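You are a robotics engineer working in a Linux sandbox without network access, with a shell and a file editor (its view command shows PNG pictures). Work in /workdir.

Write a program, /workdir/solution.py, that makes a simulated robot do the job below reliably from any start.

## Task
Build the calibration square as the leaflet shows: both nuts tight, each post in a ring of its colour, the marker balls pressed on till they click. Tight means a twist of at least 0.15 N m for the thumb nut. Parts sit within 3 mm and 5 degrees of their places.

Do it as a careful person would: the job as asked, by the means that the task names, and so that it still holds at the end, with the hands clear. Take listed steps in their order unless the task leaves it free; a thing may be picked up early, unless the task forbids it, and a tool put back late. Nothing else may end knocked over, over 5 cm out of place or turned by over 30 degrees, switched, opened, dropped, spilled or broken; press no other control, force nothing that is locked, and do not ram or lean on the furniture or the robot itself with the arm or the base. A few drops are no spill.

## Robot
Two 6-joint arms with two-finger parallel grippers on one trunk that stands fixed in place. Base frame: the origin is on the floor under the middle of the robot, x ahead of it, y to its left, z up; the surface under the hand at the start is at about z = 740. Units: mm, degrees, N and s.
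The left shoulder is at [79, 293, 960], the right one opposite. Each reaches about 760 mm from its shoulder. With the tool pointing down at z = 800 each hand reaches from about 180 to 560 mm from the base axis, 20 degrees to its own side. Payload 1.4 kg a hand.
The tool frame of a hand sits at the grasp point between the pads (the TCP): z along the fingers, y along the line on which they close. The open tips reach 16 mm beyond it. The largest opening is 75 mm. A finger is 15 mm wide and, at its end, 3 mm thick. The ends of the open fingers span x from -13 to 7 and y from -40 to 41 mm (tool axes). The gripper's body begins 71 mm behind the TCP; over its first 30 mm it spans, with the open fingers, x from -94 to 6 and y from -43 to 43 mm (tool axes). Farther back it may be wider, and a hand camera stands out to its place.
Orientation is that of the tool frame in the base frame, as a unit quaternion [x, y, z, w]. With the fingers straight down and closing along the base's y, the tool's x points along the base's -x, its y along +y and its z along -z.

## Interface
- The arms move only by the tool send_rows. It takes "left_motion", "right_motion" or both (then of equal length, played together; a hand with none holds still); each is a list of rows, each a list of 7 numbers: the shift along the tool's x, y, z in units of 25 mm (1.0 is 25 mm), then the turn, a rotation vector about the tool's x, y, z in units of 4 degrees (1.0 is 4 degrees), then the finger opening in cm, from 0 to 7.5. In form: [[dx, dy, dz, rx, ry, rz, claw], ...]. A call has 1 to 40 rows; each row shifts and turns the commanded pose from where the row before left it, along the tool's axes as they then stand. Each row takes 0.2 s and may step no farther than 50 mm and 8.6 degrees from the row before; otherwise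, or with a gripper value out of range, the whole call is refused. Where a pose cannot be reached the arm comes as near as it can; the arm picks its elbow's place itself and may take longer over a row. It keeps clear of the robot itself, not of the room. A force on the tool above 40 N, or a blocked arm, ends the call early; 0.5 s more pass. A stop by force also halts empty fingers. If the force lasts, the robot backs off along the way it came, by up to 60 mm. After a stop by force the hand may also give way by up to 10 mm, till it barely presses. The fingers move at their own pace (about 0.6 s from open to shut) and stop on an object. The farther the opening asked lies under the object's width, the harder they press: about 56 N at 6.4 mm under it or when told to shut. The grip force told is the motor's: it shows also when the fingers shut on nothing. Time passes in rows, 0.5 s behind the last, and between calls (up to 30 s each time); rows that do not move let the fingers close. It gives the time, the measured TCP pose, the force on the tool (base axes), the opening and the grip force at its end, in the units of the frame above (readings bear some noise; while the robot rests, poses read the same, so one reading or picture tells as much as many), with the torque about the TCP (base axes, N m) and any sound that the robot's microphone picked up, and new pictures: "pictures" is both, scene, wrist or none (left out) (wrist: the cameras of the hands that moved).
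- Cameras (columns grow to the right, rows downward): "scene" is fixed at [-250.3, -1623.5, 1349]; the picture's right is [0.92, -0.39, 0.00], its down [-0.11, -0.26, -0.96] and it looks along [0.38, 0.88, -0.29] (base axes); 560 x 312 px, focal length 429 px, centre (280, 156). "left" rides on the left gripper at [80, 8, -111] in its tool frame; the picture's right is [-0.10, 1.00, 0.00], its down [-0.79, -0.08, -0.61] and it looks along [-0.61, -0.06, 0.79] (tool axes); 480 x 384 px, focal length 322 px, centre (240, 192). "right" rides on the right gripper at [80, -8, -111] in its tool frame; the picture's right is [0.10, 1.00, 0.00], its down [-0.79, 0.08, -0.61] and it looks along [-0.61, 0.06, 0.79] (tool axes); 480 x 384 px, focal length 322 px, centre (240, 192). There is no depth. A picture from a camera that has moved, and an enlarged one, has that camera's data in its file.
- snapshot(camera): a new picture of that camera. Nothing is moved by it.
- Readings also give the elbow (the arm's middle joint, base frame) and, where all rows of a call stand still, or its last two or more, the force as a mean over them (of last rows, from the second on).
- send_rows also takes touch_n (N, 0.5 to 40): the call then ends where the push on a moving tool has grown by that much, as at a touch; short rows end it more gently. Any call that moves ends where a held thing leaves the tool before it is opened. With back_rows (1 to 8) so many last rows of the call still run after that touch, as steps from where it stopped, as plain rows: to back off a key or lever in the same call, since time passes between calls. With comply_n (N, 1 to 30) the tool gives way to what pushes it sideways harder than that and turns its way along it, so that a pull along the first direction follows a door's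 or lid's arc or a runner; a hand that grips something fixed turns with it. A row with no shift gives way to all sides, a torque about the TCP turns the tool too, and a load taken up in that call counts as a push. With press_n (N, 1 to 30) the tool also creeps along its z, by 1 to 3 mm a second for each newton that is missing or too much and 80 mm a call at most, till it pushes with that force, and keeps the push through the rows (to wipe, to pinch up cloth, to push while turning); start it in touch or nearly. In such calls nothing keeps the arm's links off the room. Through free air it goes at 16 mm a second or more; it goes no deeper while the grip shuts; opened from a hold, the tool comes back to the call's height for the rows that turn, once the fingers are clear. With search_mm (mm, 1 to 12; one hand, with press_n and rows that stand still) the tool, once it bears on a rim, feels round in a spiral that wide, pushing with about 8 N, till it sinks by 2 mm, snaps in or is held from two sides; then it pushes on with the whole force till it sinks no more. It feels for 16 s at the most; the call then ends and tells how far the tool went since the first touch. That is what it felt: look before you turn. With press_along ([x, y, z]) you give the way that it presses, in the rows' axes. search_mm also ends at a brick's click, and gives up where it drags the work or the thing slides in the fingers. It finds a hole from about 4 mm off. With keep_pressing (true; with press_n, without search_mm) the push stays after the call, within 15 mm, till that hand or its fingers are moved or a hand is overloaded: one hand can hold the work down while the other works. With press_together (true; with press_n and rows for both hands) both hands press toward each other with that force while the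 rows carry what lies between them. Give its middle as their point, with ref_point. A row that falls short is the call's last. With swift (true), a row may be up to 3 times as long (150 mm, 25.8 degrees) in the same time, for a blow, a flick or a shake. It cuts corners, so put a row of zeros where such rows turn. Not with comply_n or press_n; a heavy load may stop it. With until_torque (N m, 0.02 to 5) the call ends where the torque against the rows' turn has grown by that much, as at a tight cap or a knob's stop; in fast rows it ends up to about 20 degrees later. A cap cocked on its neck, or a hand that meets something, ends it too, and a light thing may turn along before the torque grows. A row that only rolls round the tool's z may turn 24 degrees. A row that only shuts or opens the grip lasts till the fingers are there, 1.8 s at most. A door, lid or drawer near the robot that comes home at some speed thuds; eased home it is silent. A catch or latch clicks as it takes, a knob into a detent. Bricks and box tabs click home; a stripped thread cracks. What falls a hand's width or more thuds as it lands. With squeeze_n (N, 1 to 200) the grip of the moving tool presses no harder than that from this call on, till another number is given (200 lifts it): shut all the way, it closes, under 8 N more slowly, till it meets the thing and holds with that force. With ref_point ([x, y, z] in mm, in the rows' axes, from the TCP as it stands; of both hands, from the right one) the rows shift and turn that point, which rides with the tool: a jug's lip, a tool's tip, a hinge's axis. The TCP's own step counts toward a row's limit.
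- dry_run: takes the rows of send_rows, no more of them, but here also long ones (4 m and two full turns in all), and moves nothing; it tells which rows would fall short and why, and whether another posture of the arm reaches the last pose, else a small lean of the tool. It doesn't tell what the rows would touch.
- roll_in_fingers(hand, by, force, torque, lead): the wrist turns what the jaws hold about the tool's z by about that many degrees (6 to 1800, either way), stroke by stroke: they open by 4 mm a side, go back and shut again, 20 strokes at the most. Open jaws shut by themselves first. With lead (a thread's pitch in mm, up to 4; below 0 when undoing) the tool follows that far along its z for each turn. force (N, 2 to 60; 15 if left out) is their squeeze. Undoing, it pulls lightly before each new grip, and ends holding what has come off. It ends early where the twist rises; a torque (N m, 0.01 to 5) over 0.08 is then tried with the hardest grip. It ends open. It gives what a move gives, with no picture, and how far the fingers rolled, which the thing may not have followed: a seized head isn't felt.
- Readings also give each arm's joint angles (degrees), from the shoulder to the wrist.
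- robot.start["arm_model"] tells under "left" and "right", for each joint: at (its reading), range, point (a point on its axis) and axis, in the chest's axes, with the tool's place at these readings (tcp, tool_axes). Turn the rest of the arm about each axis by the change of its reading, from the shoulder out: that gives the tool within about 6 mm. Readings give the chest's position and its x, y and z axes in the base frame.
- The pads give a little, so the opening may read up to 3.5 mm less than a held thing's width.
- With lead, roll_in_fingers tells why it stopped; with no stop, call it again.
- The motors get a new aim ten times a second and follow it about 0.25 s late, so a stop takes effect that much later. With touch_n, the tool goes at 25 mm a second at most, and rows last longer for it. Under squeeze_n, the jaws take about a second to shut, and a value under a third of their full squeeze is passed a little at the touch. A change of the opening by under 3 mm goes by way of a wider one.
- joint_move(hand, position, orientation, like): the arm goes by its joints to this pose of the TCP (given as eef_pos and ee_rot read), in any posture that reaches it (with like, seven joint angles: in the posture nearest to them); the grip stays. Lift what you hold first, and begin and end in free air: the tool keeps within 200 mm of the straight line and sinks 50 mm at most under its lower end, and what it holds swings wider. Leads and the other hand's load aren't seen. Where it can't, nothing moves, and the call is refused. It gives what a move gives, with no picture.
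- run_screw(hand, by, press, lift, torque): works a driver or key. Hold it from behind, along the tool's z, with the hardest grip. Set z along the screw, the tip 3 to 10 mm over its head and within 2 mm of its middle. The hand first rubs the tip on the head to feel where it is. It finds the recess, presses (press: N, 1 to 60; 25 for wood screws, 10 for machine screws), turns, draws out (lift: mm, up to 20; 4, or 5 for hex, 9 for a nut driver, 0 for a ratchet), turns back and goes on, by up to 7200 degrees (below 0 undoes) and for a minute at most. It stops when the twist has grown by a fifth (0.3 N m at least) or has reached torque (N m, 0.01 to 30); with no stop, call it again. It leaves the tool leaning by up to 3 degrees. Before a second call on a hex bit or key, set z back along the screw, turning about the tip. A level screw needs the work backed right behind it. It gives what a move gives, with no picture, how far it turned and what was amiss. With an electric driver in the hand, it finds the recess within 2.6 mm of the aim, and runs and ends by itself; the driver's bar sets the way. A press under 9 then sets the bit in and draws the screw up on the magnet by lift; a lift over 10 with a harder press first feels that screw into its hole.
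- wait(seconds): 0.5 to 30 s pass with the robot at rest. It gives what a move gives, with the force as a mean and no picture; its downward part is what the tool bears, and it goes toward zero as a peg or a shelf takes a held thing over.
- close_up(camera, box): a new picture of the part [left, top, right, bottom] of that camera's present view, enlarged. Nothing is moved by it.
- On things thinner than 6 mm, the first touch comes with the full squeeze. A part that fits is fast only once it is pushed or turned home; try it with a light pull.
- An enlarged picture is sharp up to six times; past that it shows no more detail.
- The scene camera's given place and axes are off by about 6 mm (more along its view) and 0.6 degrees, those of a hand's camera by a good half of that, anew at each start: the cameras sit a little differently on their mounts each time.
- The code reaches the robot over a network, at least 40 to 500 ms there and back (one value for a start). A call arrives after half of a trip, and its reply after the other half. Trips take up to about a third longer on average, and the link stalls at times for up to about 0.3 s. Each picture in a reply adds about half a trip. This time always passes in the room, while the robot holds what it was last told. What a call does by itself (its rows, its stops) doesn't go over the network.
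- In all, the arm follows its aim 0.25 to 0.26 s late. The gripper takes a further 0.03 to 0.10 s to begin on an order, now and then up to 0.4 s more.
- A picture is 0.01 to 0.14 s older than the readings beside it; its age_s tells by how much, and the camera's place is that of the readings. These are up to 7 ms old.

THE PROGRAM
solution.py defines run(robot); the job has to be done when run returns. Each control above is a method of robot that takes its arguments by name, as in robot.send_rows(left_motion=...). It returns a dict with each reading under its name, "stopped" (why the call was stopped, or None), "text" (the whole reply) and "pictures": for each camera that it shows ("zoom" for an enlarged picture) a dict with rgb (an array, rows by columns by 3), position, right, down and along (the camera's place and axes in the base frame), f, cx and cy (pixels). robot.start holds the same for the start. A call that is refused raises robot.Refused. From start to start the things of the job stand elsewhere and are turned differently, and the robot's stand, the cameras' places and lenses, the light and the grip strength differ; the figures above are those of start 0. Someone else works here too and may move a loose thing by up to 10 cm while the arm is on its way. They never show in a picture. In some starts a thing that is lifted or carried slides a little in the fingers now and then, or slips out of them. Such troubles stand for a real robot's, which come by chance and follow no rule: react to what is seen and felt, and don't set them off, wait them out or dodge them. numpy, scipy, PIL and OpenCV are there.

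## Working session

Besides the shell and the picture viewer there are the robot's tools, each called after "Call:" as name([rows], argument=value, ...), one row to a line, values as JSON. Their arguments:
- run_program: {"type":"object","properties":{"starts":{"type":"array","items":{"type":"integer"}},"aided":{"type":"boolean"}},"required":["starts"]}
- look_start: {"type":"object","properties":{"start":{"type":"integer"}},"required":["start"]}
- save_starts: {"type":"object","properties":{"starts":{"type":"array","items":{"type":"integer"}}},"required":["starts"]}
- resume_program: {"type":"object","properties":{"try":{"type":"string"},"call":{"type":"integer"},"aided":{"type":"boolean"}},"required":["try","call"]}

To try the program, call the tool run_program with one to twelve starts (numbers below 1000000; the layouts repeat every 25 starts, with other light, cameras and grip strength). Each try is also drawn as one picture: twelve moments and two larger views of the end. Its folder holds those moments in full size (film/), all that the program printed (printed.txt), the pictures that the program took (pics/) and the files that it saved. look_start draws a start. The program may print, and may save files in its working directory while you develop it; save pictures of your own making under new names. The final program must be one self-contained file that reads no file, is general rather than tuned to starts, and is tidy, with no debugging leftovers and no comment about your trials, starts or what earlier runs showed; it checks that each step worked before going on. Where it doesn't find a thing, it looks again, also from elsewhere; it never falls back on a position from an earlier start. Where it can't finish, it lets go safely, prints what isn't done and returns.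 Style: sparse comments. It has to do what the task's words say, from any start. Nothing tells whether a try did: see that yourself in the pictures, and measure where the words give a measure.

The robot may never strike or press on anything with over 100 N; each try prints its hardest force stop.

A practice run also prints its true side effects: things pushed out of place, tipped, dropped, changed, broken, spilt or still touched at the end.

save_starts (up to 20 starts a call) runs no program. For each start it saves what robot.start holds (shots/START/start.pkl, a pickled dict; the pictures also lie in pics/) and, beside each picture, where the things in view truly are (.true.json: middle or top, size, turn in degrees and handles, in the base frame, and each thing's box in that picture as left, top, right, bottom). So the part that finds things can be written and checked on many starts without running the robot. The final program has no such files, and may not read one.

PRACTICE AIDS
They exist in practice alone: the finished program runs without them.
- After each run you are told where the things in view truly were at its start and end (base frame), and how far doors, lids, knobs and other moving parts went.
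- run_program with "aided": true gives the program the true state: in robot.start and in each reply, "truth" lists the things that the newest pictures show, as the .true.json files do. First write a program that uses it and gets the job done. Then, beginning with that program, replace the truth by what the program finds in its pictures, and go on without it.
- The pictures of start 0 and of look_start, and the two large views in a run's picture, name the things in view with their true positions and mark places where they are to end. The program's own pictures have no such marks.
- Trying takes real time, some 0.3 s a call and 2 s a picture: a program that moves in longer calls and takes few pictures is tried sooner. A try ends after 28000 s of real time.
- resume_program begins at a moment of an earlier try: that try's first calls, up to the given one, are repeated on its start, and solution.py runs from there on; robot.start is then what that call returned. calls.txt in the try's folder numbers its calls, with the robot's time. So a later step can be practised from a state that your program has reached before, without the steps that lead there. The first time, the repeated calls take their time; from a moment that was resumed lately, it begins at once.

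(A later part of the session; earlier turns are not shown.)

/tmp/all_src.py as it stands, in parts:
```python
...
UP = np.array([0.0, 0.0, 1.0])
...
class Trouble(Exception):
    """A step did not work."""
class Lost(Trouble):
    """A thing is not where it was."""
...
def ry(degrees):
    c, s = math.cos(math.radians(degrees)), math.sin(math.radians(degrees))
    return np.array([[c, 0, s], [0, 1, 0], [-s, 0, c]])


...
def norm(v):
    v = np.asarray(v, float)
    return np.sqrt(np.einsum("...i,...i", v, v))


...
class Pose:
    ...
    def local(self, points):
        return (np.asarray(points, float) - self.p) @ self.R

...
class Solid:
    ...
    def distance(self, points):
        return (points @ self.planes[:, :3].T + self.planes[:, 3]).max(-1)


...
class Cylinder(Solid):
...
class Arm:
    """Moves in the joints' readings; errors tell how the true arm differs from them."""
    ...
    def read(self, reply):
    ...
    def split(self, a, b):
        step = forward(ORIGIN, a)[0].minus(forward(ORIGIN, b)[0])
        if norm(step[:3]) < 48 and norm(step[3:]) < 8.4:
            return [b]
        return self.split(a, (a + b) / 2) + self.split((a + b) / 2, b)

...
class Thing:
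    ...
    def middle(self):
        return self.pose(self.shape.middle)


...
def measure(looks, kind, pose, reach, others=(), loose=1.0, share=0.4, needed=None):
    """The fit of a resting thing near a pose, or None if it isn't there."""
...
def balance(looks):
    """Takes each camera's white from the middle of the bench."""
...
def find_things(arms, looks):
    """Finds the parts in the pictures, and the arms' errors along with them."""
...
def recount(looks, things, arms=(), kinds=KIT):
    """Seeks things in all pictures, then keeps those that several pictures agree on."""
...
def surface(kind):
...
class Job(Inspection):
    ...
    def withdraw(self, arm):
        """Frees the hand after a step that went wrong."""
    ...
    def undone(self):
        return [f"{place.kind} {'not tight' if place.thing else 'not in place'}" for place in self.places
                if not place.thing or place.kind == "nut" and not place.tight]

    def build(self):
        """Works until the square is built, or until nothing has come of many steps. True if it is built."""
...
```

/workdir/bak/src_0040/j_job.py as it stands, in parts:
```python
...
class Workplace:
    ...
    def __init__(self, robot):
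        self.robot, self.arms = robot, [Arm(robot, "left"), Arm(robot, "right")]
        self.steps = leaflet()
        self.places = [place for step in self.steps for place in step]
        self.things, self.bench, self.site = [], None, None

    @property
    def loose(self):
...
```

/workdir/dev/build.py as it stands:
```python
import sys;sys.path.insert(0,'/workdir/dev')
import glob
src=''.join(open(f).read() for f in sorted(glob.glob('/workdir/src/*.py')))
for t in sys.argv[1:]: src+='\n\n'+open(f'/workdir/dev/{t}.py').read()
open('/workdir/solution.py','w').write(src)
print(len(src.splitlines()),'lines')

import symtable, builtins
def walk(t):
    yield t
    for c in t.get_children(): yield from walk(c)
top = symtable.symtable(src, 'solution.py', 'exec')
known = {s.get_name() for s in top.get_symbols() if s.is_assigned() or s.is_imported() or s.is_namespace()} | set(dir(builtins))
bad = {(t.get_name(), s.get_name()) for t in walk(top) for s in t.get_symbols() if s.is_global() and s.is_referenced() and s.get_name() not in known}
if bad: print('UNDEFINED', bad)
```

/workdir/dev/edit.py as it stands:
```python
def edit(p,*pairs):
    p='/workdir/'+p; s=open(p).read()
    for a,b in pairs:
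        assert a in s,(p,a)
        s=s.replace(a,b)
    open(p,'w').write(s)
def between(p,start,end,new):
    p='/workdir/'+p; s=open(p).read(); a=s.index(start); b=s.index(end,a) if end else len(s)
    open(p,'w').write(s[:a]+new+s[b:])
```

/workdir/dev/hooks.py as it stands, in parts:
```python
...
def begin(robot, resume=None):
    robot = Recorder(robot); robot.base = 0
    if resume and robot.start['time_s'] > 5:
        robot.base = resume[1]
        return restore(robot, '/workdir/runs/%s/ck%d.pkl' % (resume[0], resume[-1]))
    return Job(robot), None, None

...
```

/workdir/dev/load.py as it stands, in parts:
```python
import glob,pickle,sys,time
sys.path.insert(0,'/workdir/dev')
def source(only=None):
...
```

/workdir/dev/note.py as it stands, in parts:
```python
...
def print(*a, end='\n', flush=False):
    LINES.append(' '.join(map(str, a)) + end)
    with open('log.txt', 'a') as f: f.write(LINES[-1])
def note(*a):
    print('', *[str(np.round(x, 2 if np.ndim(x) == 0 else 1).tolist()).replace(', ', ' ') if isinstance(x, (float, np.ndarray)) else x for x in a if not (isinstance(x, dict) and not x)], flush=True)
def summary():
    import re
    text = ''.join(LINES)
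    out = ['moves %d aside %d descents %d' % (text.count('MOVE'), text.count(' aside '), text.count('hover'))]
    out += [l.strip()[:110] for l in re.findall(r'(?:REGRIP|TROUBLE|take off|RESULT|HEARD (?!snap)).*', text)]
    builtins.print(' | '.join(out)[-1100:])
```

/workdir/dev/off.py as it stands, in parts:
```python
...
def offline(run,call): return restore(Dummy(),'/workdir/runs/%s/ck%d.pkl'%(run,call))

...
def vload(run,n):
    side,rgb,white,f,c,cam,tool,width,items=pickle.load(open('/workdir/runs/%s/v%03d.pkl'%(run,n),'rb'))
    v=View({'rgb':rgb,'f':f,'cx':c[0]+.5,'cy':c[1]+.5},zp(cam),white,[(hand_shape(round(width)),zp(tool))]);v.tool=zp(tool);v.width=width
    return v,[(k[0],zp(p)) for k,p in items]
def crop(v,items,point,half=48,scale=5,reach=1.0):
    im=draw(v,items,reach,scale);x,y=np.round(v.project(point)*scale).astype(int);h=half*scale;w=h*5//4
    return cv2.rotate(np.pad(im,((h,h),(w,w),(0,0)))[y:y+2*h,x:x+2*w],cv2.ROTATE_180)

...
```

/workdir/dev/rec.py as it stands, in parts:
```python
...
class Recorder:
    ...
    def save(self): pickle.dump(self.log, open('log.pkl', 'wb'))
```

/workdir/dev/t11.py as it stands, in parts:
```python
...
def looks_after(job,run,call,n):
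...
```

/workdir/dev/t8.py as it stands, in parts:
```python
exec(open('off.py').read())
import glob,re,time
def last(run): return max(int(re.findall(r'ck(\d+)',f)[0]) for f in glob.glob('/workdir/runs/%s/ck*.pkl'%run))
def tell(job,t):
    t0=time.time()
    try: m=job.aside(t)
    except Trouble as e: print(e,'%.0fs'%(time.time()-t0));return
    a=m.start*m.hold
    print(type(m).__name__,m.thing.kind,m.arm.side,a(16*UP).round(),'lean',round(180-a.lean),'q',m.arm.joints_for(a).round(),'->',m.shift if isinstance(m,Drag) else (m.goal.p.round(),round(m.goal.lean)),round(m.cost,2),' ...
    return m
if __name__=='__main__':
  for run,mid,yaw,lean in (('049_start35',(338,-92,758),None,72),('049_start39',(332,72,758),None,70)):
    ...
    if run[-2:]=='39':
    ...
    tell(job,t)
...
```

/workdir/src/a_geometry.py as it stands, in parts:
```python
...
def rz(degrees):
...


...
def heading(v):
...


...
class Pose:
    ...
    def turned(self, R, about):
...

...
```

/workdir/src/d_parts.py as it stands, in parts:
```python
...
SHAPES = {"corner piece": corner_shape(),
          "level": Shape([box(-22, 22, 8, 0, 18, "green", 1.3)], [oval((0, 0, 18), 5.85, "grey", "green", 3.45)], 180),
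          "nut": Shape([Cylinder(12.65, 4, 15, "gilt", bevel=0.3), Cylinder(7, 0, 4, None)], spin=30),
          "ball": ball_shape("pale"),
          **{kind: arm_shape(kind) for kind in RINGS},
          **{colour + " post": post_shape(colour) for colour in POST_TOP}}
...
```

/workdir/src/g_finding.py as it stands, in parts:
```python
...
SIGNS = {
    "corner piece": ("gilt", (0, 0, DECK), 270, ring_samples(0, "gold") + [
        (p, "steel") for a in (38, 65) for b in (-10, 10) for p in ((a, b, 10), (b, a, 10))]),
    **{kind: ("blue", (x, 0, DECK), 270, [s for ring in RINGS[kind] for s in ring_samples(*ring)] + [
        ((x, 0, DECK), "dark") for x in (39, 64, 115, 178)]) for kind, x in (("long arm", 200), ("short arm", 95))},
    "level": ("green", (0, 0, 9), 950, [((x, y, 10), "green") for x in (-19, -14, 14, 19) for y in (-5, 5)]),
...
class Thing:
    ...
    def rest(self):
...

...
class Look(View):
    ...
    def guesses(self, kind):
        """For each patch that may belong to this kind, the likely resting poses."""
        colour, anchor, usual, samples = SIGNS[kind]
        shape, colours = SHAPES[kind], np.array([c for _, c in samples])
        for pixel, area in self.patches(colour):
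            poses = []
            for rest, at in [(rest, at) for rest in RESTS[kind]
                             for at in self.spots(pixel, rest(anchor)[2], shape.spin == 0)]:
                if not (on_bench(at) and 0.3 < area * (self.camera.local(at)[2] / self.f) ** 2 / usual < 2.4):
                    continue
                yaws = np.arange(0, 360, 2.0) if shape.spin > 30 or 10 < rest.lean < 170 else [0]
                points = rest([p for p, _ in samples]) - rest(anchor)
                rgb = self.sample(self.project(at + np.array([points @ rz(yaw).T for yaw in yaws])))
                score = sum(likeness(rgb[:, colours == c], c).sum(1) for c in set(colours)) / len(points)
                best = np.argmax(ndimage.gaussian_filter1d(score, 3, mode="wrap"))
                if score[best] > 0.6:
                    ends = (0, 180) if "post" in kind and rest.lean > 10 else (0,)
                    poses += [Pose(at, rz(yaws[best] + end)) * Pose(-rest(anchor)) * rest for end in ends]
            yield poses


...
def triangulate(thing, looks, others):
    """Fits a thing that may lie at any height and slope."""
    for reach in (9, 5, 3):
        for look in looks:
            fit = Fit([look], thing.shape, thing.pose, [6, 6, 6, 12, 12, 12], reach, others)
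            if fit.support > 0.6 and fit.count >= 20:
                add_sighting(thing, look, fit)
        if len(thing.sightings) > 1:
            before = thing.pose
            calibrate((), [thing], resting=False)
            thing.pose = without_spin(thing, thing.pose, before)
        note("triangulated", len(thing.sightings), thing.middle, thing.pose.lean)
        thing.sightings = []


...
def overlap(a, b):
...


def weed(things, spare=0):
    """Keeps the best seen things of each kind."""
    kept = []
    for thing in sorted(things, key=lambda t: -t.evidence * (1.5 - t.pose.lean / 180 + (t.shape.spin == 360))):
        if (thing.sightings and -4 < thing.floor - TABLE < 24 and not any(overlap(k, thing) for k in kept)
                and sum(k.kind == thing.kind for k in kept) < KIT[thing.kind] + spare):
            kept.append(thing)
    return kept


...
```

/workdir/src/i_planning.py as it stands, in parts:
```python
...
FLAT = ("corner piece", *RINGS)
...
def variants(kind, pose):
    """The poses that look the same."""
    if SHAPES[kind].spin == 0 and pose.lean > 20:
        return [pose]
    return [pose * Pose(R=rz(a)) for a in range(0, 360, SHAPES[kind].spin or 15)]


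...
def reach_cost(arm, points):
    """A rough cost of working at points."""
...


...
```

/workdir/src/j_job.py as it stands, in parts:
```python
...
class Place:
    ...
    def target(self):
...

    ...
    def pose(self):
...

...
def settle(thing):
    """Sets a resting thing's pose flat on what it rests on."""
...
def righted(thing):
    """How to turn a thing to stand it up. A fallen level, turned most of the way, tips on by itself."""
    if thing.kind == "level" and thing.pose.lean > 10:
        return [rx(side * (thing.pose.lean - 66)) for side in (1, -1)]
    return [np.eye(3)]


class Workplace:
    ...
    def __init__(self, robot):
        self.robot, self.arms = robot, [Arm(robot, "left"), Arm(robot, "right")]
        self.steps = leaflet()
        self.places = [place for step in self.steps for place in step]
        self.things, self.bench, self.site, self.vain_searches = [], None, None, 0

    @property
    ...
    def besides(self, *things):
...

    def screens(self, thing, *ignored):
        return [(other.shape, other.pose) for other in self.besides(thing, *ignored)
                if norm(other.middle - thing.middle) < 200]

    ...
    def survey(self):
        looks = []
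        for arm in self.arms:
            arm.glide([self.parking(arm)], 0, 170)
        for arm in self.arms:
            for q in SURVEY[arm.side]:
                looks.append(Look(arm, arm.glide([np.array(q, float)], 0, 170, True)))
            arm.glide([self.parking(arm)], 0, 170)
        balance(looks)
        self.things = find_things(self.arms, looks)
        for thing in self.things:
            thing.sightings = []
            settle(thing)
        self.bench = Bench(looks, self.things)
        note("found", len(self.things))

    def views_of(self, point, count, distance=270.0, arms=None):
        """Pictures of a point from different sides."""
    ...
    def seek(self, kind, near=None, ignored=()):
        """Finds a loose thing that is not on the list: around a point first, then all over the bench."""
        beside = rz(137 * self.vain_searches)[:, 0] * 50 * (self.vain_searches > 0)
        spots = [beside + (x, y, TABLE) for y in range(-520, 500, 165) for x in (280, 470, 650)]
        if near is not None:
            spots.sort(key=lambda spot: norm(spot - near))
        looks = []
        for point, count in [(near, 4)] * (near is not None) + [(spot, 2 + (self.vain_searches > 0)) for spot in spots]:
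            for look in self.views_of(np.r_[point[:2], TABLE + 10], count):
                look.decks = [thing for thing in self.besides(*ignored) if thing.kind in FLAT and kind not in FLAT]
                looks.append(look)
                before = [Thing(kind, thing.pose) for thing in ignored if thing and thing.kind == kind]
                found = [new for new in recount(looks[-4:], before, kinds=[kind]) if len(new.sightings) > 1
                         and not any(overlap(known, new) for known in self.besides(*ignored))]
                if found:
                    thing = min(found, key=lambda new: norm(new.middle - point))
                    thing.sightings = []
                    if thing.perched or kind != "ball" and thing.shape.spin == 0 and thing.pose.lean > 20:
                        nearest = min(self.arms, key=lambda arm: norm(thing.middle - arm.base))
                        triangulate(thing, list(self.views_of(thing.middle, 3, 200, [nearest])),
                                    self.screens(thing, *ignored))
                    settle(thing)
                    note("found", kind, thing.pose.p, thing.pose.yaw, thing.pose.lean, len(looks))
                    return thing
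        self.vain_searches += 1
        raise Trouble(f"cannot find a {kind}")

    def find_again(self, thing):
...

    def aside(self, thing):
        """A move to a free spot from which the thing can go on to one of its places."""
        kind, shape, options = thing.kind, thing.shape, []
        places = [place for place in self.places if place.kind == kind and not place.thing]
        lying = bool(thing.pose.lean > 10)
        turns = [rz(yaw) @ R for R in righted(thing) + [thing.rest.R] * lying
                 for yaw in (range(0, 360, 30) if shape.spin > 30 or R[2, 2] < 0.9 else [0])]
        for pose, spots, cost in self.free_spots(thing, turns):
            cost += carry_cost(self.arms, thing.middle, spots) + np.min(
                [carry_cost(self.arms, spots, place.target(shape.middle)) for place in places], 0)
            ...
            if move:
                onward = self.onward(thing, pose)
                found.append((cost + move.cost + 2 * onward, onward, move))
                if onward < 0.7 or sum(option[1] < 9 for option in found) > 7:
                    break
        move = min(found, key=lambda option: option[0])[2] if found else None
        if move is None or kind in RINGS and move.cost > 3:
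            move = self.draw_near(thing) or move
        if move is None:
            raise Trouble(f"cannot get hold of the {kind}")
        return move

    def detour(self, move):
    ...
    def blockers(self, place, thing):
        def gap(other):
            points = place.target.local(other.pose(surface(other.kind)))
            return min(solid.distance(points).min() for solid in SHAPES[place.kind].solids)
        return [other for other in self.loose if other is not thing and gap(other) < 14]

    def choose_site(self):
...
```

View /workdir/pics/m0.png

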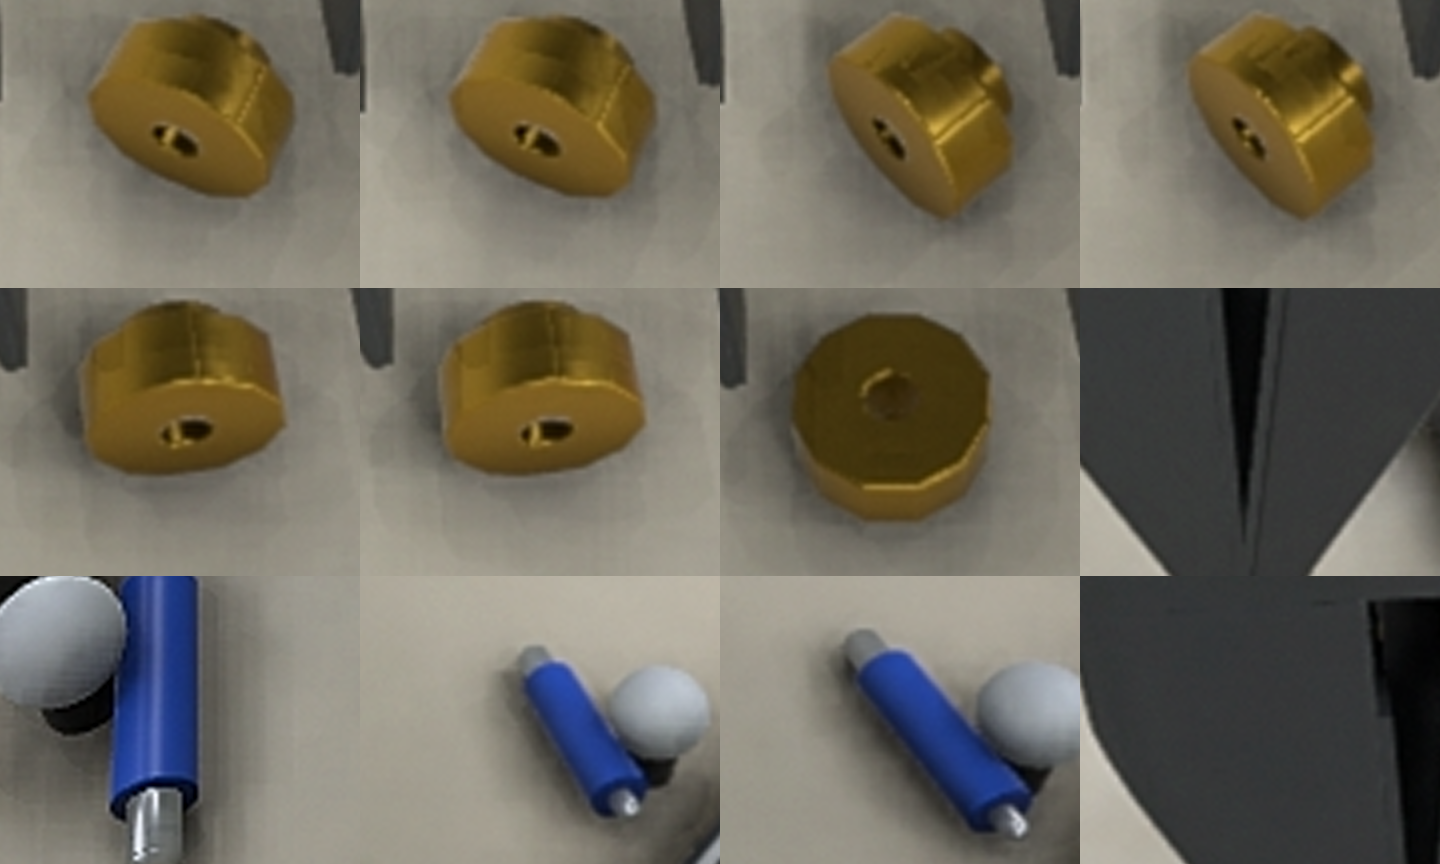

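```bash
cd /workdir; cat src/d_parts.py; sed -n 62,232p src/i_planning.py
```

```text
# ---------------------------------------------------------------- the kit

DECK = 20.0
DOWEL, STUD, STUD_TOP, THREAD = 26.0, 52.0, 32.0, 25.5
SPIGOT, SOCKET, PIN = 10.0, 11.0, 7.0
RINGS = {"long arm": [(95, "red"), (200, "blue"), (250, "red")], "short arm": [(95, "blue"), (195, "gold")]}
POCKET, POCKET_DEPTH = {"long arm": 147.5, "short arm": 145.0}, 7.0
LENGTH = {"long arm": 270.0, "short arm": 215.0}
POST_TOP = {"red": 32.0, "blue": 50.0, "gold": 72.0}
WEIGHT = {"corner piece": (2.0, (15, 15, 7)), "long arm": (3.3, (155, 0, 10)), "short arm": (2.4, (126, 0, 10))}


def ring_marks(x, colour, ground):
    colour = colour.replace("gold", "gilt")
    return [oval((x, 0, DECK), 10.55, colour, ground), oval((x, 0, DECK), 5.0, "hole", colour)]


def corner_shape():
    solids = [box(-16, 16, 16, 0, DECK, None)]
    for yaw in (0, 90):
        solids.append(box(16, 72, 16, 0, 10, None, yaw=yaw))
        solids += [Cylinder(3, 10, top, None, rz(yaw)[:2, 0] * x) for x, top in ((DOWEL, 18), (STUD, STUD_TOP))]
    tops = [strip(-15.8, 15.8, -15.8, 15.8, DECK, "steel", "any"), strip(15, 71.8, -15.8, 15.8, 10, "steel", "any"),
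            strip(-15.8, 15.8, 15, 71.8, 10, "steel", "any")]
    return Shape(solids, tops + ring_marks(0, "gold", "steel"))


def arm_shape(kind):
    end, pocket = LENGTH[kind], POCKET[kind]
    marks = [mark for x, colour in RINGS[kind] for mark in ring_marks(x, colour, "dark")]
    marks += [strip(76, end - 4, y - 1.25, y + 1.25, DECK, "pale", "dark") for y in (-12.5, 12.5)]
    marks += [oval((x, 0, DECK), 3.55, "hole", "dark") for x in (DOWEL, STUD)]
    marks.append(strip(pocket - 22.7, pocket + 22.7, -8.7, 8.7, DECK, "hole", "dark"))
    return Shape([box(17, 73, 16, 10, DECK, "dark", 0.7), box(73, end, 16, 0, DECK, "dark", 0.7)], marks)


def post_shape(colour, body=Cylinder, prefix=""):
    top = POST_TOP[colour]
    return Shape([body(6.5, SPIGOT, top, prefix + colour, bevel=0.3), Cylinder(4, 0, SPIGOT, None),
                  Cylinder(2.5, top, top + PIN, None)], spin=0)


def seated_post_shape(colour):
    return Shape(post_shape(colour).solids + [Backdrop(11.2, SOCKET - 0.2, SOCKET, colour)], spin=0)


def ball_shape(colour):
    return Shape([Sphere(10.5, 17.5, colour), Cylinder(7, 0, 10, "dark", bevel=0.3)], spin=0)


SHAPES = {"corner piece": corner_shape(),
          "level": Shape([box(-22, 22, 8, 0, 18, "green", 1.3)], [oval((0, 0, 18), 5.85, "grey", "green", 3.45)], 180),
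          "nut": Shape([Cylinder(12.65, 4, 15, "gilt", bevel=0.3), Cylinder(7, 0, 4, None)], spin=30),
          "ball": ball_shape("pale"),
          **{kind: arm_shape(kind) for kind in RINGS},
          **{colour + " post": post_shape(colour) for colour in POST_TOP}}
SHADED = {**SHAPES, "ball": ball_shape("grey")}
HELD = {**SHADED, **{colour + " post": post_shape(colour, Rims, "shaded ") for colour in POST_TOP}}
SEATED = {**SHADED, **{colour + " post": seated_post_shape(colour) for colour in POST_TOP}}

# The ways a part can lie on the bench, upright first.
RESTS = {**{kind: [Pose()] for kind in SHAPES},
         "level": [Pose(), Pose((0, 0, 8), rx(90)), Pose((0, 0, 8), rx(-90)), Pose(18 * UP, rx(180))],
         "ball": [Pose(), Pose(10.5 * UP, ry(78)) * Pose(-17.5 * UP)],
         **{colour + " post": [Pose(), Pose(6.5 * UP, ry(90))] for colour in POST_TOP}}
def stance(arm, poses, hold, opening, rise, cloud, floor):
    """The cost and the best of a part's equal poses for one hold."""
    options, best = [], (np.inf, None)
    for pose in poses:
        tool = pose * hold
        q = arm.joints_for(tool, margin=3)
        above = None if q is None else arm.joints_for(tool.raised(rise), margin=2)
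        if above is not None:
            options.append(((strain(q) + strain(above)) / 2 + 0.7 * failures(arm, tool), pose))
    for cost, pose in sorted(options, key=lambda option: option[0]):
        if cost >= best[0]:
            break
        gap = clearance(cloud, pose * hold, opening, floor)
        if gap > 1.5 and cost + 0.3 * max(5 - gap, 0) < best[0]:
            best = cost + 0.3 * max(5 - gap, 0), pose
    return best


def glance(tool):
    """How far from straight down the hand's camera looks."""
    return angle_between(tool.R @ [-0.61, 0, 0.79], -UP)


def slanted_holds():
    """Holds on a standing ball with one finger lower than the other, which reach farther out."""
    point, _, width, _, _ = GRASPS["ball"][0]
    for tilt, roll in itertools.product((-24, -30, -36, -42), (-108, -90, -60, -35, 35, 60, 90, 108)):
        yield Pose(point, ry(tilt) @ DOWN @ rz(roll)) * Pose((-0.75, 0, -12)), width, 3 + abs(tilt * roll) / 2000


def holds(kind, start, goal, floors):
    """Poses of the tool on the part that point downward at both ends, with width and cost."""
    lying = SHAPES[kind].spin == 0 and start.lean > 20
    if kind == "ball" and not lying and goal.lean < 20:
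        yield from slanted_holds()
    for point, turn, width, bite, cost in GRASPS[kind]:
        for tilt, flip in itertools.product(range(-180, 180, 3), (0, 180) if lying else (0,)):
            hold = Pose(point, rz(turn + flip) @ ry(tilt) @ DOWN) * Pose((-0.75, 0, -bite))
            tools = [start * hold, goal * hold]
            leans = [180 - tool.lean for tool in tools]
            if max(leans) > 55 or max(abs(tool.R[2, 1]) for tool in tools) > 0.15 or max(leans) < 29 and tilt % 12:
                continue
            back = max(0, *[(floor + 1.5 - tool(TIP_ENDS)[:, 2].min()) / -tool.R[2, 2]
                            for tool, floor in zip(tools, floors)])
            if bite + back < 15:
                awkward = (sum(leans) / 70) ** 1.5 + ramp(glance(tools[1]), 65, 90)
                yield hold * Pose((0, 0, -back)), width, cost + awkward


class Move:
    def __init__(self, cost, arm, thing, start, goal, hold, width, rise):
        self.cost, self.arm, self.thing, self.start, self.goal = cost, arm, thing, start, goal
        self.hold, self.width, self.rise = hold, width, rise

    @property
    def awkward(self):
        """An arm that is held at a slant tends to swing in the fingers when it meets its stud."""
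        return self.thing.kind in RINGS and glance(self.goal * self.hold) > 60


class Drag(Move):
    """Draws a thing over the bench with the shut fingers behind it."""

    def __init__(self, arm, thing, start, hold, shift):
        super().__init__(0, arm, thing, start, None, hold, -LEEWAY, 42)
        self.shift, tool = shift, start * hold
        self.reached = all(arm.joints_for(pose, margin=3) is not None for pose in (tool, tool.shifted(shift)))
        self.cost = stance(arm, [start], hold, 0, self.rise, start(surface(thing.kind)), TABLE)[0]

    def swept(self):
        """The poses that the thing slides through."""
        thing, pose = self.thing, self.start
        spread = surface(thing.kind)[:, :2].var(0).sum()
        for _ in range(8):
            middle = pose(thing.shape.middle)
            lever = cross(UP, (pose * self.hold)(16 * UP) - middle)
            step = np.linalg.solve(np.eye(3) + np.outer(lever, lever) / spread, self.shift / 8)
            pose = pose.turned(rz(np.degrees(lever @ step / spread)), middle).shifted(step)
            yield pose

    def room(self, cloud):
        """How near the hand or the thing comes to some points. It may slide along what it touches."""
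        tool = (self.start * self.hold).raised(5 if self.thing.kind in FLAT else 1)
        gaps = [load_clearance(cloud + 30 * UP, self.thing.shape, pose.raised(30))
                for pose in (self.start, *self.swept())]
        return min([clearance(cloud, tool.shifted(part * self.shift), 0) for part in np.linspace(0, 1, 7)]
                   + [min(gaps) + max(3.5 - gaps[0], 0)])


def drags(arm, thing):
    """The ways in which an arm can hook a flat thing."""
    for (point, turn, width, *_), start in itertools.product(GRASPS[thing.kind], variants(thing.kind, thing.pose)):
        edge = Pose(point, rz(turn)) * Pose((0, width / 2, 0))
        edge.p[2] = max(solid.corners[:, 2].max() for solid in thing.shape.solids if solid.distance(edge.p) < 1.5)
        way = -(start * edge).R[:, 1]
        if way @ unit(arm.base - start(point)) < 0.5:
            continue
        for lean, slant, roll in itertools.product((20, 30, 38, 44, 50), (-20, 0, 20), (10, -10, 170, 190)):
            for beyond in range(6, 28, 3):
                hold = edge * Pose((0, beyond, -7), rz(slant) @ rx(lean) @ DOWN @ rz(roll)) * Pose(-16 * UP)
                drag = Drag(arm, thing, start, hold, 80 * way)
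                drag.cost += lean / 50 + abs(slant) / 100
                if not drag.reached or drag.cost < np.inf:
                    yield from [drag] * drag.reached
                    break


def nudges(arm, thing):
    """The ways in which an arm can push a small thing along."""
    own, outward = thing.pose(surface(thing.kind)), rz(heading(thing.middle - arm.base))
    points = [point for point, *_ in GRASPS[thing.kind]] if "post" in thing.kind else [thing.shape.middle]
    for point, way in itertools.product(thing.pose(points), ring_points(12)):
        behind = own[np.abs((own - point) @ cross(UP, way)) < 7]
        behind = behind[np.argmin(behind @ way)]
        tip = np.r_[(point + way * (way @ (behind - point)))[:2], max(behind[2] - 3, TABLE + 3)]
        for lean, roll in itertools.product((0, 20, 35, 45, 52), (0, -50, 50, -100, 100)):
            for beyond in (8, 13, 19):
                tool = Pose(tip - beyond * way, outward @ ry(-lean) @ DOWN @ rz(roll)) * Pose(-16 * UP)
                drag = Drag(arm, thing, thing.pose, thing.pose.inverse * tool, (beyond + 45) * way)
                drag.cost += lean / 50 + norm(cross(point - thing.middle, way)) / 40
                if not drag.reached or drag.cost < np.inf:
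                    yield from [drag] * drag.reached
                    break


def reach_cost(arm, points):
    """A rough cost of working at points."""
    r = norm(np.asarray(points)[..., :2] - arm.base[:2])
    return ramp(r, 440, 520) * 0.5 + ramp(r, 500, 530) * 0.3 + ramp(r, 520, 640) + 9 * (r > 730)


def carry_cost(arms, a, b):
    here, there = np.broadcast_arrays(*[np.stack([reach_cost(arm, p) for arm in arms], -1) for p in (a, b)])
    return np.minimum((here + there).min(-1), 1.6 + here.min(-1) + there.min(-1))


def route(arm, goal, cloud, opening):
    """Stops from the arm's aim to the joints goal that keep the hand and its load clear."""
    def lifted(q, height, tuck):
        up = arm.joints_for(arm.tool_at(q).raised(height)) if height else q
        if up is None:
            up, tuck = q, max(tuck, height / 250)
        stops = [] if up is q else [up]
        return stops + [up + tuck * ([up[0], 5, 100, 75, 0, up[5]] - up)] if tuck else stops

    def gap_at(q):
        tool = arm.tool_at(q)
        load = load_clearance(cloud, arm.held.shape, tool * arm.grip) if arm.held else np.inf
        return min(clearance(cloud, tool, opening), load)

    start, best = arm.aim + arm.sag(arm.aim), (-np.inf, None)
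    heights = np.array([arm.tool_at(q).p[2] for q in (start, goal)])
    ends = gap_at(start), gap_at(goal)
    for lift, tuck in ((None, 0), (0, 0), (20, 0), (45, 0), (20, 0.3), (75, 0), (60, 0.3), (60, 0.6), (90, 1)):
        rises = (0, 0) if lift is None else np.clip(min(heights.max(), heights.min() + 60) + lift - heights, 0, 100)
        stops = [start, *lifted(start, rises[0], tuck), *lifted(goal, rises[1], tuck)[::-1], goal]
        worst = np.inf
        for a, b in zip(stops, stops[1:]):
            for q in np.linspace(a, b, int(np.abs((b - a) * [1, 1, 1, 0.6, 0.5, 0.5]).max() / 2) + 2)[1:]:
                apart = [np.abs(q - end)[[0, 4, 5]].max() for end in (start, goal)]
                need = min(12, *[max(gap, 0) - 0.5 + far for gap, far in zip(ends, apart)])
                worst = min(worst, gap_at(q) - need)
                if worst < min(best[0], 0):
                    break
        if worst >= 0:
            return stops[1:]
        best = max(best, (worst, stops[1:]), key=lambda option: option[0])
    if best[0] < -7:
        raise Trouble("no free way")
    return best[1]
```

```bash
cd /workdir/dev; cat > /tmp/e2.py <<'E'
import sys; sys.path.insert(0,'/workdir/dev')
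from edit import edit
edit('src/d_parts.py',
('Cylinder(7, 0, 4, None)], spin=30)','Cylinder(7, 0, 4, "gilt")], spin=30)'),
('''         "ball": [Pose(), Pose(10.5''','''         "nut": [Pose(), Pose(12.4 * UP, ry(90))],
         "ball": [Pose(), Pose(10.5'''))
edit('src/g_finding.py',
('''                    ends = (0, 180) if "post" in kind and rest.lean > 10 else (0,)
''','''                    ends = [0] if rest.lean < 10 or kind in ("ball", "level") else range(0, 360, shape.spin or 180)
'''),
('''    """Fits a thing that may lie at any height and slope."""
    for reach''','''    """Fits a thing that may lie at any height and slope. False if no picture shows it."""
    seen = not looks
    for reach'''),
('''        thing.sightings = []


def spot''','''        seen, thing.sightings = seen or bool(thing.sightings), []
    return seen


def spot'''))
edit('src/i_planning.py',
('if SHAPES[kind].spin == 0 and pose.lean > 20:','if SHAPES[kind].spin <= 30 and pose.lean > 20:'),
('lying = SHAPES[kind].spin == 0 and start.lean > 20','lying = SHAPES[kind].spin <= 30 and start.lean > 20'))
edit('src/j_job.py',
('''A fallen level, turned most of the way, tips on by itself."""
''','''A fallen level or nut, turned most of the way, tips on by itself."""
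    if thing.kind == "nut" and thing.pose.lean > 10:
        return [ry(22)]
'''),
('''                         and not any(overlap(known, new) for known in self.besides(*ignored))]
                if found:
                    thing = min(found, key=lambda new: norm(new.middle - point))
                    thing.sightings = []
                    if thing.perched or kind != "ball" and thing.shape.spin == 0 and thing.pose.lean > 20:
                        nearest = min(self.arms, key=lambda arm: norm(thing.middle - arm.base))
                        triangulate(thing, list(self.views_of(thing.middle, 3, 200, [nearest])),
                                    self.screens(thing, *ignored))
                    settle(thing)
                    note("found", kind, thing.pose.p, thing.pose.yaw, thing.pose.lean, len(looks))
                    return thing
''','''                         and not any(overlap(known, new) for known in mistakable + self.phantoms)]
                thing = min(found, key=lambda new: norm(new.middle - point), default=None)
                if thing and self.confirm(thing, ignored):
                    note("found", kind, thing.pose.p, thing.pose.yaw, thing.pose.lean, len(looks))
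                    return thing
'''),
('''        looks = []
        for point, count in''','''        looks, mistakable = [], [known for known in self.besides(*ignored) if known not in self.loose
                                 or known.kind in FLAT or SIGNS[known.kind][0] == SIGNS[kind][0]]
        for point, count in'''),
('''        self.vain_searches += 1
        raise Trouble(f"cannot find a {kind}")
''','''        self.vain_searches, self.phantoms = self.vain_searches + 1, []
        raise Trouble(f"cannot find a {kind}")

    def confirm(self, thing, ignored):
        """Looks closely at a find that has tumbled, and doubts the loose things that it may have pushed."""
        thing.sightings = []
        if thing.perched or thing.fallen_post:
            nearest = min(self.arms, key=lambda arm: norm(thing.middle - arm.base))
            looks = list(self.views_of(thing.middle, 3, 200, [nearest]))
            if not triangulate(thing, looks, self.screens(thing, *ignored)) and reach_cost(nearest, thing.middle) > 1:
                self.phantoms.append(thing)
                return False
        settle(thing)
        for other in self.loose:
            other.doubtful |= other not in ignored and other.kind not in FLAT and gap_between(thing, other) < 2
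        return True
'''),
('''self.site, self.vain_searches = [], None, None, 0
''','''self.site = [], None, None
        self.vain_searches, self.phantoms = 0, []
'''),
('''        def gap(other):
            points = place.target.local(other.pose(surface(other.kind)))
            return min(solid.distance(points).min() for solid in SHAPES[place.kind].solids)
        return [other for other in self.loose if other is not thing and gap(other) < 14]
''','''        placed = Thing(place.kind, place.target)
        return [other for other in self.loose if other is not thing and gap_between(placed, other) < 14]
'''),
('''    def aside(self, thing):
''','''    def aside(self, thing, clearing=False):
'''),
('''        if move is None:
            raise Trouble(f"cannot get hold of the {kind}")
        return move
''','''        neighbours = [other for other in self.loose if other is not thing and other.kind not in FLAT
                      and gap_between(thing, other) < 20]
        if move is None and neighbours and not clearing:
            return self.aside(min(neighbours, key=lambda other: gap_between(thing, other)), True)
        if move is None:
            self.phantoms.append(Thing(kind, thing.pose))
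            raise Lost(thing, f"cannot get hold of the {kind}")
        return move
'''))
edit('src/g_finding.py',
('''def weed(''','''def gap_between(a, b):
    points = a.pose.local(b.pose(surface(b.kind)))
    return min(solid.distance(points).min() for solid in a.shape.solids)


def weed('''))
E
python /tmp/e2.py; grep -n "class Lost" -A6 ../src/*.py; grep -n "triangulate\|doubtful" ../src/k_*.py; sed -n 1,139p ../src/k_inspect.py | grep -n "nut" 
```

```text
../src/a_geometry.py:24:class Lost(Trouble):
../src/a_geometry.py-25-    """A thing is not where it was."""
../src/a_geometry.py-26-
../src/a_geometry.py-27-    def __init__(self, thing):
../src/a_geometry.py-28-        super().__init__(f"the {thing.kind} is not where it should be")
../src/a_geometry.py-29-        self.thing = thing
../src/a_geometry.py-30-
../src/k_inspect.py:104:                other.thing.doubtful, other.thing, other.tight = True, None, False
../src/k_inspect.py:122:                place.thing.doubtful = False
../src/k_inspect.py:134:                    place.thing.doubtful = False
32:        """Moves the square to where one of its flat parts is seen. An arm turns by itself until its nut is tight."""
89:        if thing.kind == "nut":
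96:        thing.pose = target.raised(off[2] * (thing.kind == "nut"))
```

```bash
cd /workdir/dev; cat > /tmp/e3.py <<'E'
import sys; sys.path.insert(0,'/workdir/dev')
from edit import edit
edit('src/a_geometry.py',
('''    """A thing is not where it was."""

    def __init__(self, thing):
        super().__init__(f"the {thing.kind} is not where it should be")
''','''    """A thing has to be looked for again."""

    def __init__(self, thing, why="is not where it should be"):
        super().__init__(f"the {thing.kind} {why}")
'''))
edit('src/j_job.py',
('''            self.phantoms.append(Thing(kind, thing.pose))
            raise Lost(thing, f"cannot get hold of the {kind}")
''','''            if self.far_out(thing):
                self.phantoms.append(thing)
            raise Lost(thing, "cannot be got hold of")
'''),
("and reach_cost(nearest, thing.middle) > 1:","and self.far_out(thing):"),
('''    def screens(self''','''    def far_out(self, thing):
        return all(reach_cost(arm, thing.middle) > 1 for arm in self.arms)

    def screens(self'''))
E
python /tmp/e3.py; cat > /tmp/o3.py <<'E'
import os; os.chdir('/workdir/dev')
exec(open('t11.py').read().split("if __name__=='__main__':\n    job,move")[0])
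R='053_start78'
job,move,_=offline(R,88)
job.phantoms=[]
for a in job.arms:a.held=None
for call,n in ((89,15),(216,5)):
    looks=looks_after(job,R,call,n)
    for i in range(2,len(looks)+1):
        t0=time.time();f=recount(looks[max(0,i-4):i],[],kinds=['nut'])
        print(i,[(t.middle.round(),round(t.pose.lean),round(heading(t.pose.R[:,2])),len(t.sightings),round(t.evidence,2)) for t in f],round(time.time()-t0,1))
        g=[t for t in f if t.pose.lean>45]
        if g: best=g[0]
ims=[]
for n in (15,16):
    v,items=vload(R,n)
    for yaw in range(0,360,30):
        p=best.pose.turned(rz(yaw),best.middle);fit=measure([v],'nut',p,5,share=0.15,needed=0.1)
        print(n,yaw,fit and (round(fit.support,2),fit.count,round(heading(fit.pose.R[:,2]))),end='; ')
    fit=measure([v],'nut',best.pose,5,share=0.15,needed=0.1)
    ims.append(crop(v,[(SHAPES['nut'],fit.pose)],best.middle,half=36,scale=4))
cv2.imwrite('/workdir/pics/m0.png',np.hstack(ims))
job.things=[t for t in job.things if t is not move.thing]+[best];best.sightings=[];settle(best);print(best.pose.lean,best.floor,best.perched)
tell(job,best)
E
python /tmp/o3.py
```

```text
2 [(array([472., 103., 752.]), 90, 119, 2, np.float64(0.72)), (array([214., 345., 747.]), 0, -138, 1, np.float64(0.47))] 0.7
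3 [(array([472., 103., 752.]), 90, 119, 3, np.float64(1.09)), (array([214., 345., 747.]), 0, -129, 1, np.float64(0.46))] 1.2
4 [(array([472., 103., 752.]), 90, 120, 4, np.float64(1.45)), (array([214., 345., 747.]), 0, -129, 1, np.float64(0.46))] 1.5
5 [(array([472., 104., 752.]), 90, 121, 3, np.float64(1.12)), (array([214., 345., 747.]), 0, -126, 1, np.float64(0.46))] 1.7
6 [(array([472., 104., 752.]), 90, 120, 3, np.float64(1.18)), (array([ 514., -430.,  752.]), 90, -7, 1, np.float64(0.11))] 1.6
7 [(array([472., 104., 752.]), 90, 119, 3, np.float64(1.04))] 1.4
8 [(array([472., 104., 752.]), 90, 120, 3, np.float64(1.02))] 0.9
9 [(array([472., 104., 752.]), 90, 120, 3, np.float64(0.99))] 0.6
10 [(array([473., 104., 752.]), 90, 120, 2, np.float64(0.58))] 1.1
11 [(array([473., 104., 752.]), 90, 120, 1, np.float64(0.28))] 0.4
12 [] 0.3
13 [(array([473., 105., 752.]), 90, 118, 1, np.float64(0.5))] 0.6
14 [(array([473., 105., 752.]), 90, 118, 1, np.float64(0.5))] 0.5
15 [(array([472., 107., 752.]), 90, 119, 2, np.float64(0.98))] 0.6
2 [(array([472., 103., 752.]), 90, 119, 2, np.float64(0.79))] 0.6
3 [(array([473., 104., 752.]), 90, 118, 3, np.float64(1.07))] 0.7
4 [(array([473., 104., 752.]), 90, 118, 4, np.float64(1.49))] 0.8
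5 [(array([473., 104., 752.]), 90, 119, 4, np.float64(1.41)), (array([467.,  -1., 752.]), 90, 163, 2, np.float64(0.44))] 0.9
15 0 (np.float64(0.84), 56, 118); 15 30 (np.float64(0.46), 31, 139); 15 60 (np.float64(0.47), 34, 162); 15 90 None; 15 120 None; 15 150 (np.float64(0.45), 31, -70); 15 180 (np.float64(0.66), 45, -62); 15 210 None; 15 240 None; 15 270 None; 15 300 (np.float64(0.43), 30, 77); 15 330 (np.float64(0.82), 55, 118); 16 0 (np.float64(0.82), 55, 118); 16 30 (np.float64(0.6), 41, 125); 16 60 (np.float64(0.53), 37, 160); 16 90 None; 16 120 None; 16 150 (np.float64(0.48), 33, -71); 16 180 (np.float64(0.62), 42, -62); 16 210 (np.float64(0.48), 33, -46); 16 240 None; 16 270 None; 16 300 None; 16 330 (np.float64(0.59), 40, 104); 89.99999999925929 740.0 False
Move nut left [472. 107. 746.] lean 6 q [-29.  66.  53.  63.  -2.  35.] -> (array([464., 166., 753.]), 90) 0.19 2s
```

View /workdir/pics/m0.png

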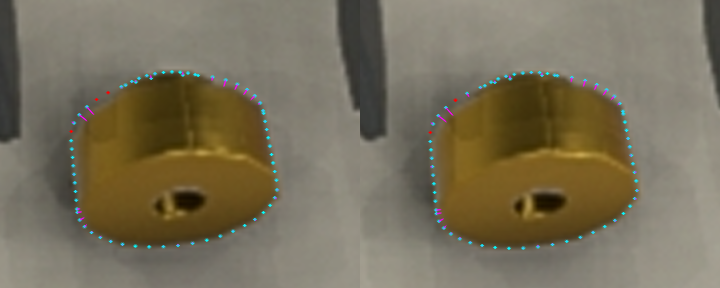

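```bash
cd /workdir/dev; cat hooks.py | head -70; cat > /tmp/o4.py <<'E'
import os,sys; os.chdir('/workdir/dev')
exec(open('t11.py').read().split("if __name__=='__main__':\n    job,move")[0])
for R in sys.argv[1:]:
    ck=min(int(re.findall(r'ck(\d+)',f)[0]) for f in glob.glob('/workdir/runs/%s/ck*.pkl'%R))
    job,_,_=offline(R,ck); old=job.things
    for a in job.arms: a.errors=Arm.USUAL.copy()*1.0; a.white=np.ones(3)
    looks=looks_after(job,R,0,24); t0=time.time()
    balance(looks); th=find_things(job.arms,looks)
    print(R,len(looks),len(th),'%.0fs'%(time.time()-t0),[(t.kind,t.middle.round(),round(t.pose.lean),round(t.evidence,1)) for t in th if t.kind=='nut' or t.pose.lean>20],'worst',round(max(min(norm(t.middle-o.middle) for t in th if t.kind==o.kind) for o in old),1),flush=True)
E
(python /tmp/o4.py 053_start78 053_start93 053_start75 &  python /tmp/o4.py 053_start91 053_start59 053_start87; wait)
```

```text
import traceback, json
SHOWN = [0]
def extras(reply):
    return {k: v for k, v in reply.items() if not k.startswith(('left', 'right', 'chest', 'time')) and k not in ('text', 'pictures', 'stopped', 'truth')}
def show(view, items, scale=2):
    im = np.clip(view.image[..., ::-1] * [135, 148, 152], 0, 255).astype(np.uint8)
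    im = cv2.resize(im, None, fx=scale, fy=scale, interpolation=cv2.INTER_CUBIC)
    for shape, pose in items:
        i, P, px, n, s = view.find_edges(shape, pose, 1.0)
        for a, b, c in zip(view.project(pose(P)), px, s):
            a = tuple(np.round(((a + .5) * scale - .5) * 16).astype(int)); b = tuple(np.round(((b + .5) * scale - .5) * 16).astype(int))
            cv2.circle(im, a, 14, (255, 255, 0) if c > .2 else (0, 0, 255), -1, cv2.LINE_AA, 4)
            if c > .2: cv2.line(im, a, b, (255, 0, 255), 1, cv2.LINE_AA, 4)
    SHOWN[0] += 1; cv2.imwrite('v%03d.jpg' % SHOWN[0], cv2.rotate(im, cv2.ROTATE_180)); print('[v%d]' % SHOWN[0], end='')
    pickle.dump((view.arm.side, np.round(view.image * view.arm.white).astype(np.uint8), view.arm.white, view.f, view.centre, pz(view.camera), pz(view.tool), view.width,
                 [([k for k in SHAPES if shape in (SHAPES[k], SEATED[k], HELD[k])][:1], pz(pose)) for shape, pose in items]), open('v%03d.pkl' % SHOWN[0], 'wb'))
def pz(P): return None if P is None else (P.p, P.R)
def zp(z): return None if z is None else Pose(*z)
def state(job, move=None, place=None):
    T = job.things
    return dict(arms=[{**{k: v for k, v in a.__dict__.items() if k not in ('robot', 'reply', 'held', 'failed_at') and not isinstance(v, Pose)},
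                       'poses': {k: pz(v) for k, v in a.__dict__.items() if isinstance(v, Pose)}, 'held': T.index(a.held) if a.held else None} for a in job.arms],
                things=[(t.kind, pz(t.pose)) for t in T], bench=job.bench.__dict__, site=pz(job.places[0].offset),
                places=[{**{k: v for k, v in p.__dict__.items() if isinstance(v, (bool, int, float))}, 'thing': T.index(p.thing) if p.thing else None} for p in job.places],
                move=move and (job.arms.index(move.arm), T.index(move.thing), pz(move.start), pz(move.goal), pz(move.hold), move.width, move.rise),
                place=job.places.index(place) if place else None)
def checkpoint(job, move=None, place=None):
    n = len(job.robot.log) - 1 + job.robot.base; pickle.dump(state(job, move, place), open('ck%d.pkl' % n, 'wb')); print('[ck%d %.0fs]' % (n, job.robot.log[-1][2]['time_s']), end='')
def restore(robot, path):
    S = pickle.load(open(path, 'rb')); job = Job.__new__(Job); job.robot = robot; job.vain_searches = 0; job.steps = leaflet(); job.places = [p for s in job.steps for p in s]
    job.things = T = [Thing(k, zp(z)) for k, z in S['things']]; job.bench = Bench.__new__(Bench); job.bench.__dict__ = S['bench']; job.site = job.places[0].offset = zp(S['site']); job.arms = []
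    if len(S['places']) < len(job.places): job.places = [p for p in job.places if p.kind != 'nut']; del job.steps[2]
    for p, d in zip(job.places, S['places']): p.__dict__.update(d); p.thing = None if d['thing'] is None else T[d['thing']]
    for d in S['arms']:
        a = Arm.__new__(Arm); a.clicked = False; a.__dict__.update(d); a.failed_at = []; a.__dict__.update({k: zp(z) for k, z in d['poses'].items()}); a.held = None if d['held'] is None else T[d['held']]; a.robot = robot; a.reply = robot.start; a.lens = d.get('lens') or {**pickle.load(open('/workdir/shots/0/start.pkl', 'rb'))['pictures'][a.side]}; job.arms.append(a)
    m = S['move']
    return job, m and Move(0, job.arms[m[0]], T[m[1]], zp(m[2]), zp(m[3]), zp(m[4]), m[5], m[6]), None if S['place'] is None else job.places[S['place']]
def begin(robot, resume=None):
    robot = Recorder(robot); robot.base = 0
    if resume and robot.start['time_s'] > 5:
        robot.base = resume[1]
        return restore(robot, '/workdir/runs/%s/ck%d.pkl' % (resume[0], resume[-1]))
    return Job(robot), None, None

LAGS = []
_follow = Arm.follow
def _logged(self, path, *a, **k):
    before = self.aim, self.q
    try: return _follow(self, path, *a, **k)
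    finally: LAGS.append((self.side, before, np.array(path), self.q, self.held and self.held.kind, self.force, self.moment, __import__('sys')._getframe(1).f_code.co_name))
Arm.follow = _logged
_save = Recorder.save
Recorder.save = lambda self: (_save(self), pickle.dump(LAGS, open('lags.pkl', 'wb')))Traceback (most recent call last):
  File "/tmp/o4.py", line 7, in <module>
    looks=looks_after(job,R,0,24); t0=time.time()
  File "<string>", line 15, in looks_after
  File "/tmp/all_src.py", line 855, in __init__
    super().__init__(reply["pictures"][arm.side], None, arm.white)
                     ~~~~~~~~~~~~~~~~~^^^^^^^^^^
KeyError: 'left'
Traceback (most recent call last):
  File "/tmp/o4.py", line 7, in <module>
    looks=looks_after(job,R,0,24); t0=time.time()
  File "<string>", line 15, in looks_after
  File "/tmp/all_src.py", line 855, in __init__
    super().__init__(reply["pictures"][arm.side], None, arm.white)
                     ~~~~~~~~~~~~~~~~~^^^^^^^^^^
KeyError: 'left'
```

```bash
cd /workdir/dev; sed -i "s/job.vain_searches = 0;/job.vain_searches = 0; job.phantoms = [];/" hooks.py; sed -i 's/looks_after(job,R,0,24)/looks_after(job,R,1,24)/' /tmp/o4.py; (python /tmp/o4.py 053_start78 053_start93 053_start75 &  python /tmp/o4.py 053_start91 053_start59 053_start87; wait); grep -n "def resume" -A12 ../src/f_arm.py; sed -n '87,93p;626,632p' ../runs/053_start78/calls.txt | cut -c1-200
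```

```text
053_start91 24 19 40s [('nut', array([626., -68., 748.]), 0, np.float64(4.1)), ('nut', array([455., -99., 748.]), 0, np.float64(3.7))] worst 1.7
053_start78 24 19 55s [('nut', array([528., 158., 747.]), 0, np.float64(2.7)), ('nut', array([215., 345., 747.]), 0, np.float64(1.3))] worst 2.0
053_start93 24 19 35s [('nut', array([386., 104., 748.]), 0, np.float64(3.1)), ('nut', array([386.,  52., 748.]), 0, np.float64(3.1))] worst 1.6
053_start59 24 19 59s [('nut', array([489., 158., 748.]), 0, np.float64(3.2)), ('nut', array([313., 223., 748.]), 0, np.float64(1.8))] worst 1.1
053_start75 24 19 42s [('nut', array([340., 103., 748.]), 0, np.float64(4.0)), ('nut', array([358., 307., 748.]), 0, np.float64(2.4))] worst 1.7
053_start87 24 19 46s [('nut', array([383., 312., 748.]), 0, np.float64(2.3)), ('nut', array([442., 257., 748.]), 0, np.float64(1.4))] worst 1.9
130:    def resume(self):
131-        """Sets the aim to where the arm stands."""
132-        self.aim, self.command = self.q, forward(self.base, self.q)[0]
133-        self.read(self.robot.joint_move(hand=self.side, position=self.command.p.tolist(),
134-                                        orientation=Rotation.from_matrix(self.command.R).as_quat().tolist(),
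135-                                        like=list(self.reply[self.side + "_joint angles"])))
136-
137-    def rows_between(self, a, b, speed=150.0):
138-        step = forward(ORIGIN, a)[0].minus(forward(ORIGIN, b)[0])
139-        turn = max(np.abs(b - a).max(), norm(step[3:]), 0.75 * np.abs((b - a) @ TURNS).sum())
140-        sweep = max(norm(step[:3]), 6.5 * abs(b[0] - a[0]))
141-        return eased(a, b, int(max(sweep / speed * 5, turn / 6)) + 1)
142-
87 245.9 s send_rows
88 248.1 s send_rows
89 250.9 s send_rows
90 251.8 s joint_move
91 252.6 s joint_move
92 254.9 s send_rows
93 255.8 s joint_move
626 1659.8 s send_rows
627 1662.6 s send_rows
628 1666.1 s send_rows
629 1667.0 s send_rows
630 1667.9 s joint_move
631 1668.8 s joint_move
632 1669.6 s joint_move
```

```bash
cd /workdir; cat > dev/t_d.py <<'E'

class Enough(Exception): pass
def run(robot):
    early = robot.start['time_s'] < 1000
    job, move, place = begin(robot, ('053_start78', 89, 88) if early else ('053_start78', 628, 627))
    try:
        for arm in job.arms: arm.read(robot.start)
        for arm in job.arms: job.withdraw(arm)
        advance = job.advance
        def watched():
            if sum(p.kind == place.kind and p.thing is not None and not p.thing.doubtful for p in job.places) >= (1 if early else 2): raise Enough
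            return advance()
        job.advance = watched
        note('RESULT', job.build(), job.undone())
    except Enough: note('RESULT enough', job.undone())
    except Exception: print(traceback.format_exc()); builtins.print(traceback.format_exc()[-500:])
    finally: job.robot.save(); summary()
E
python dev/build.py rec note hooks t_d
```

```text
2629 lines
```

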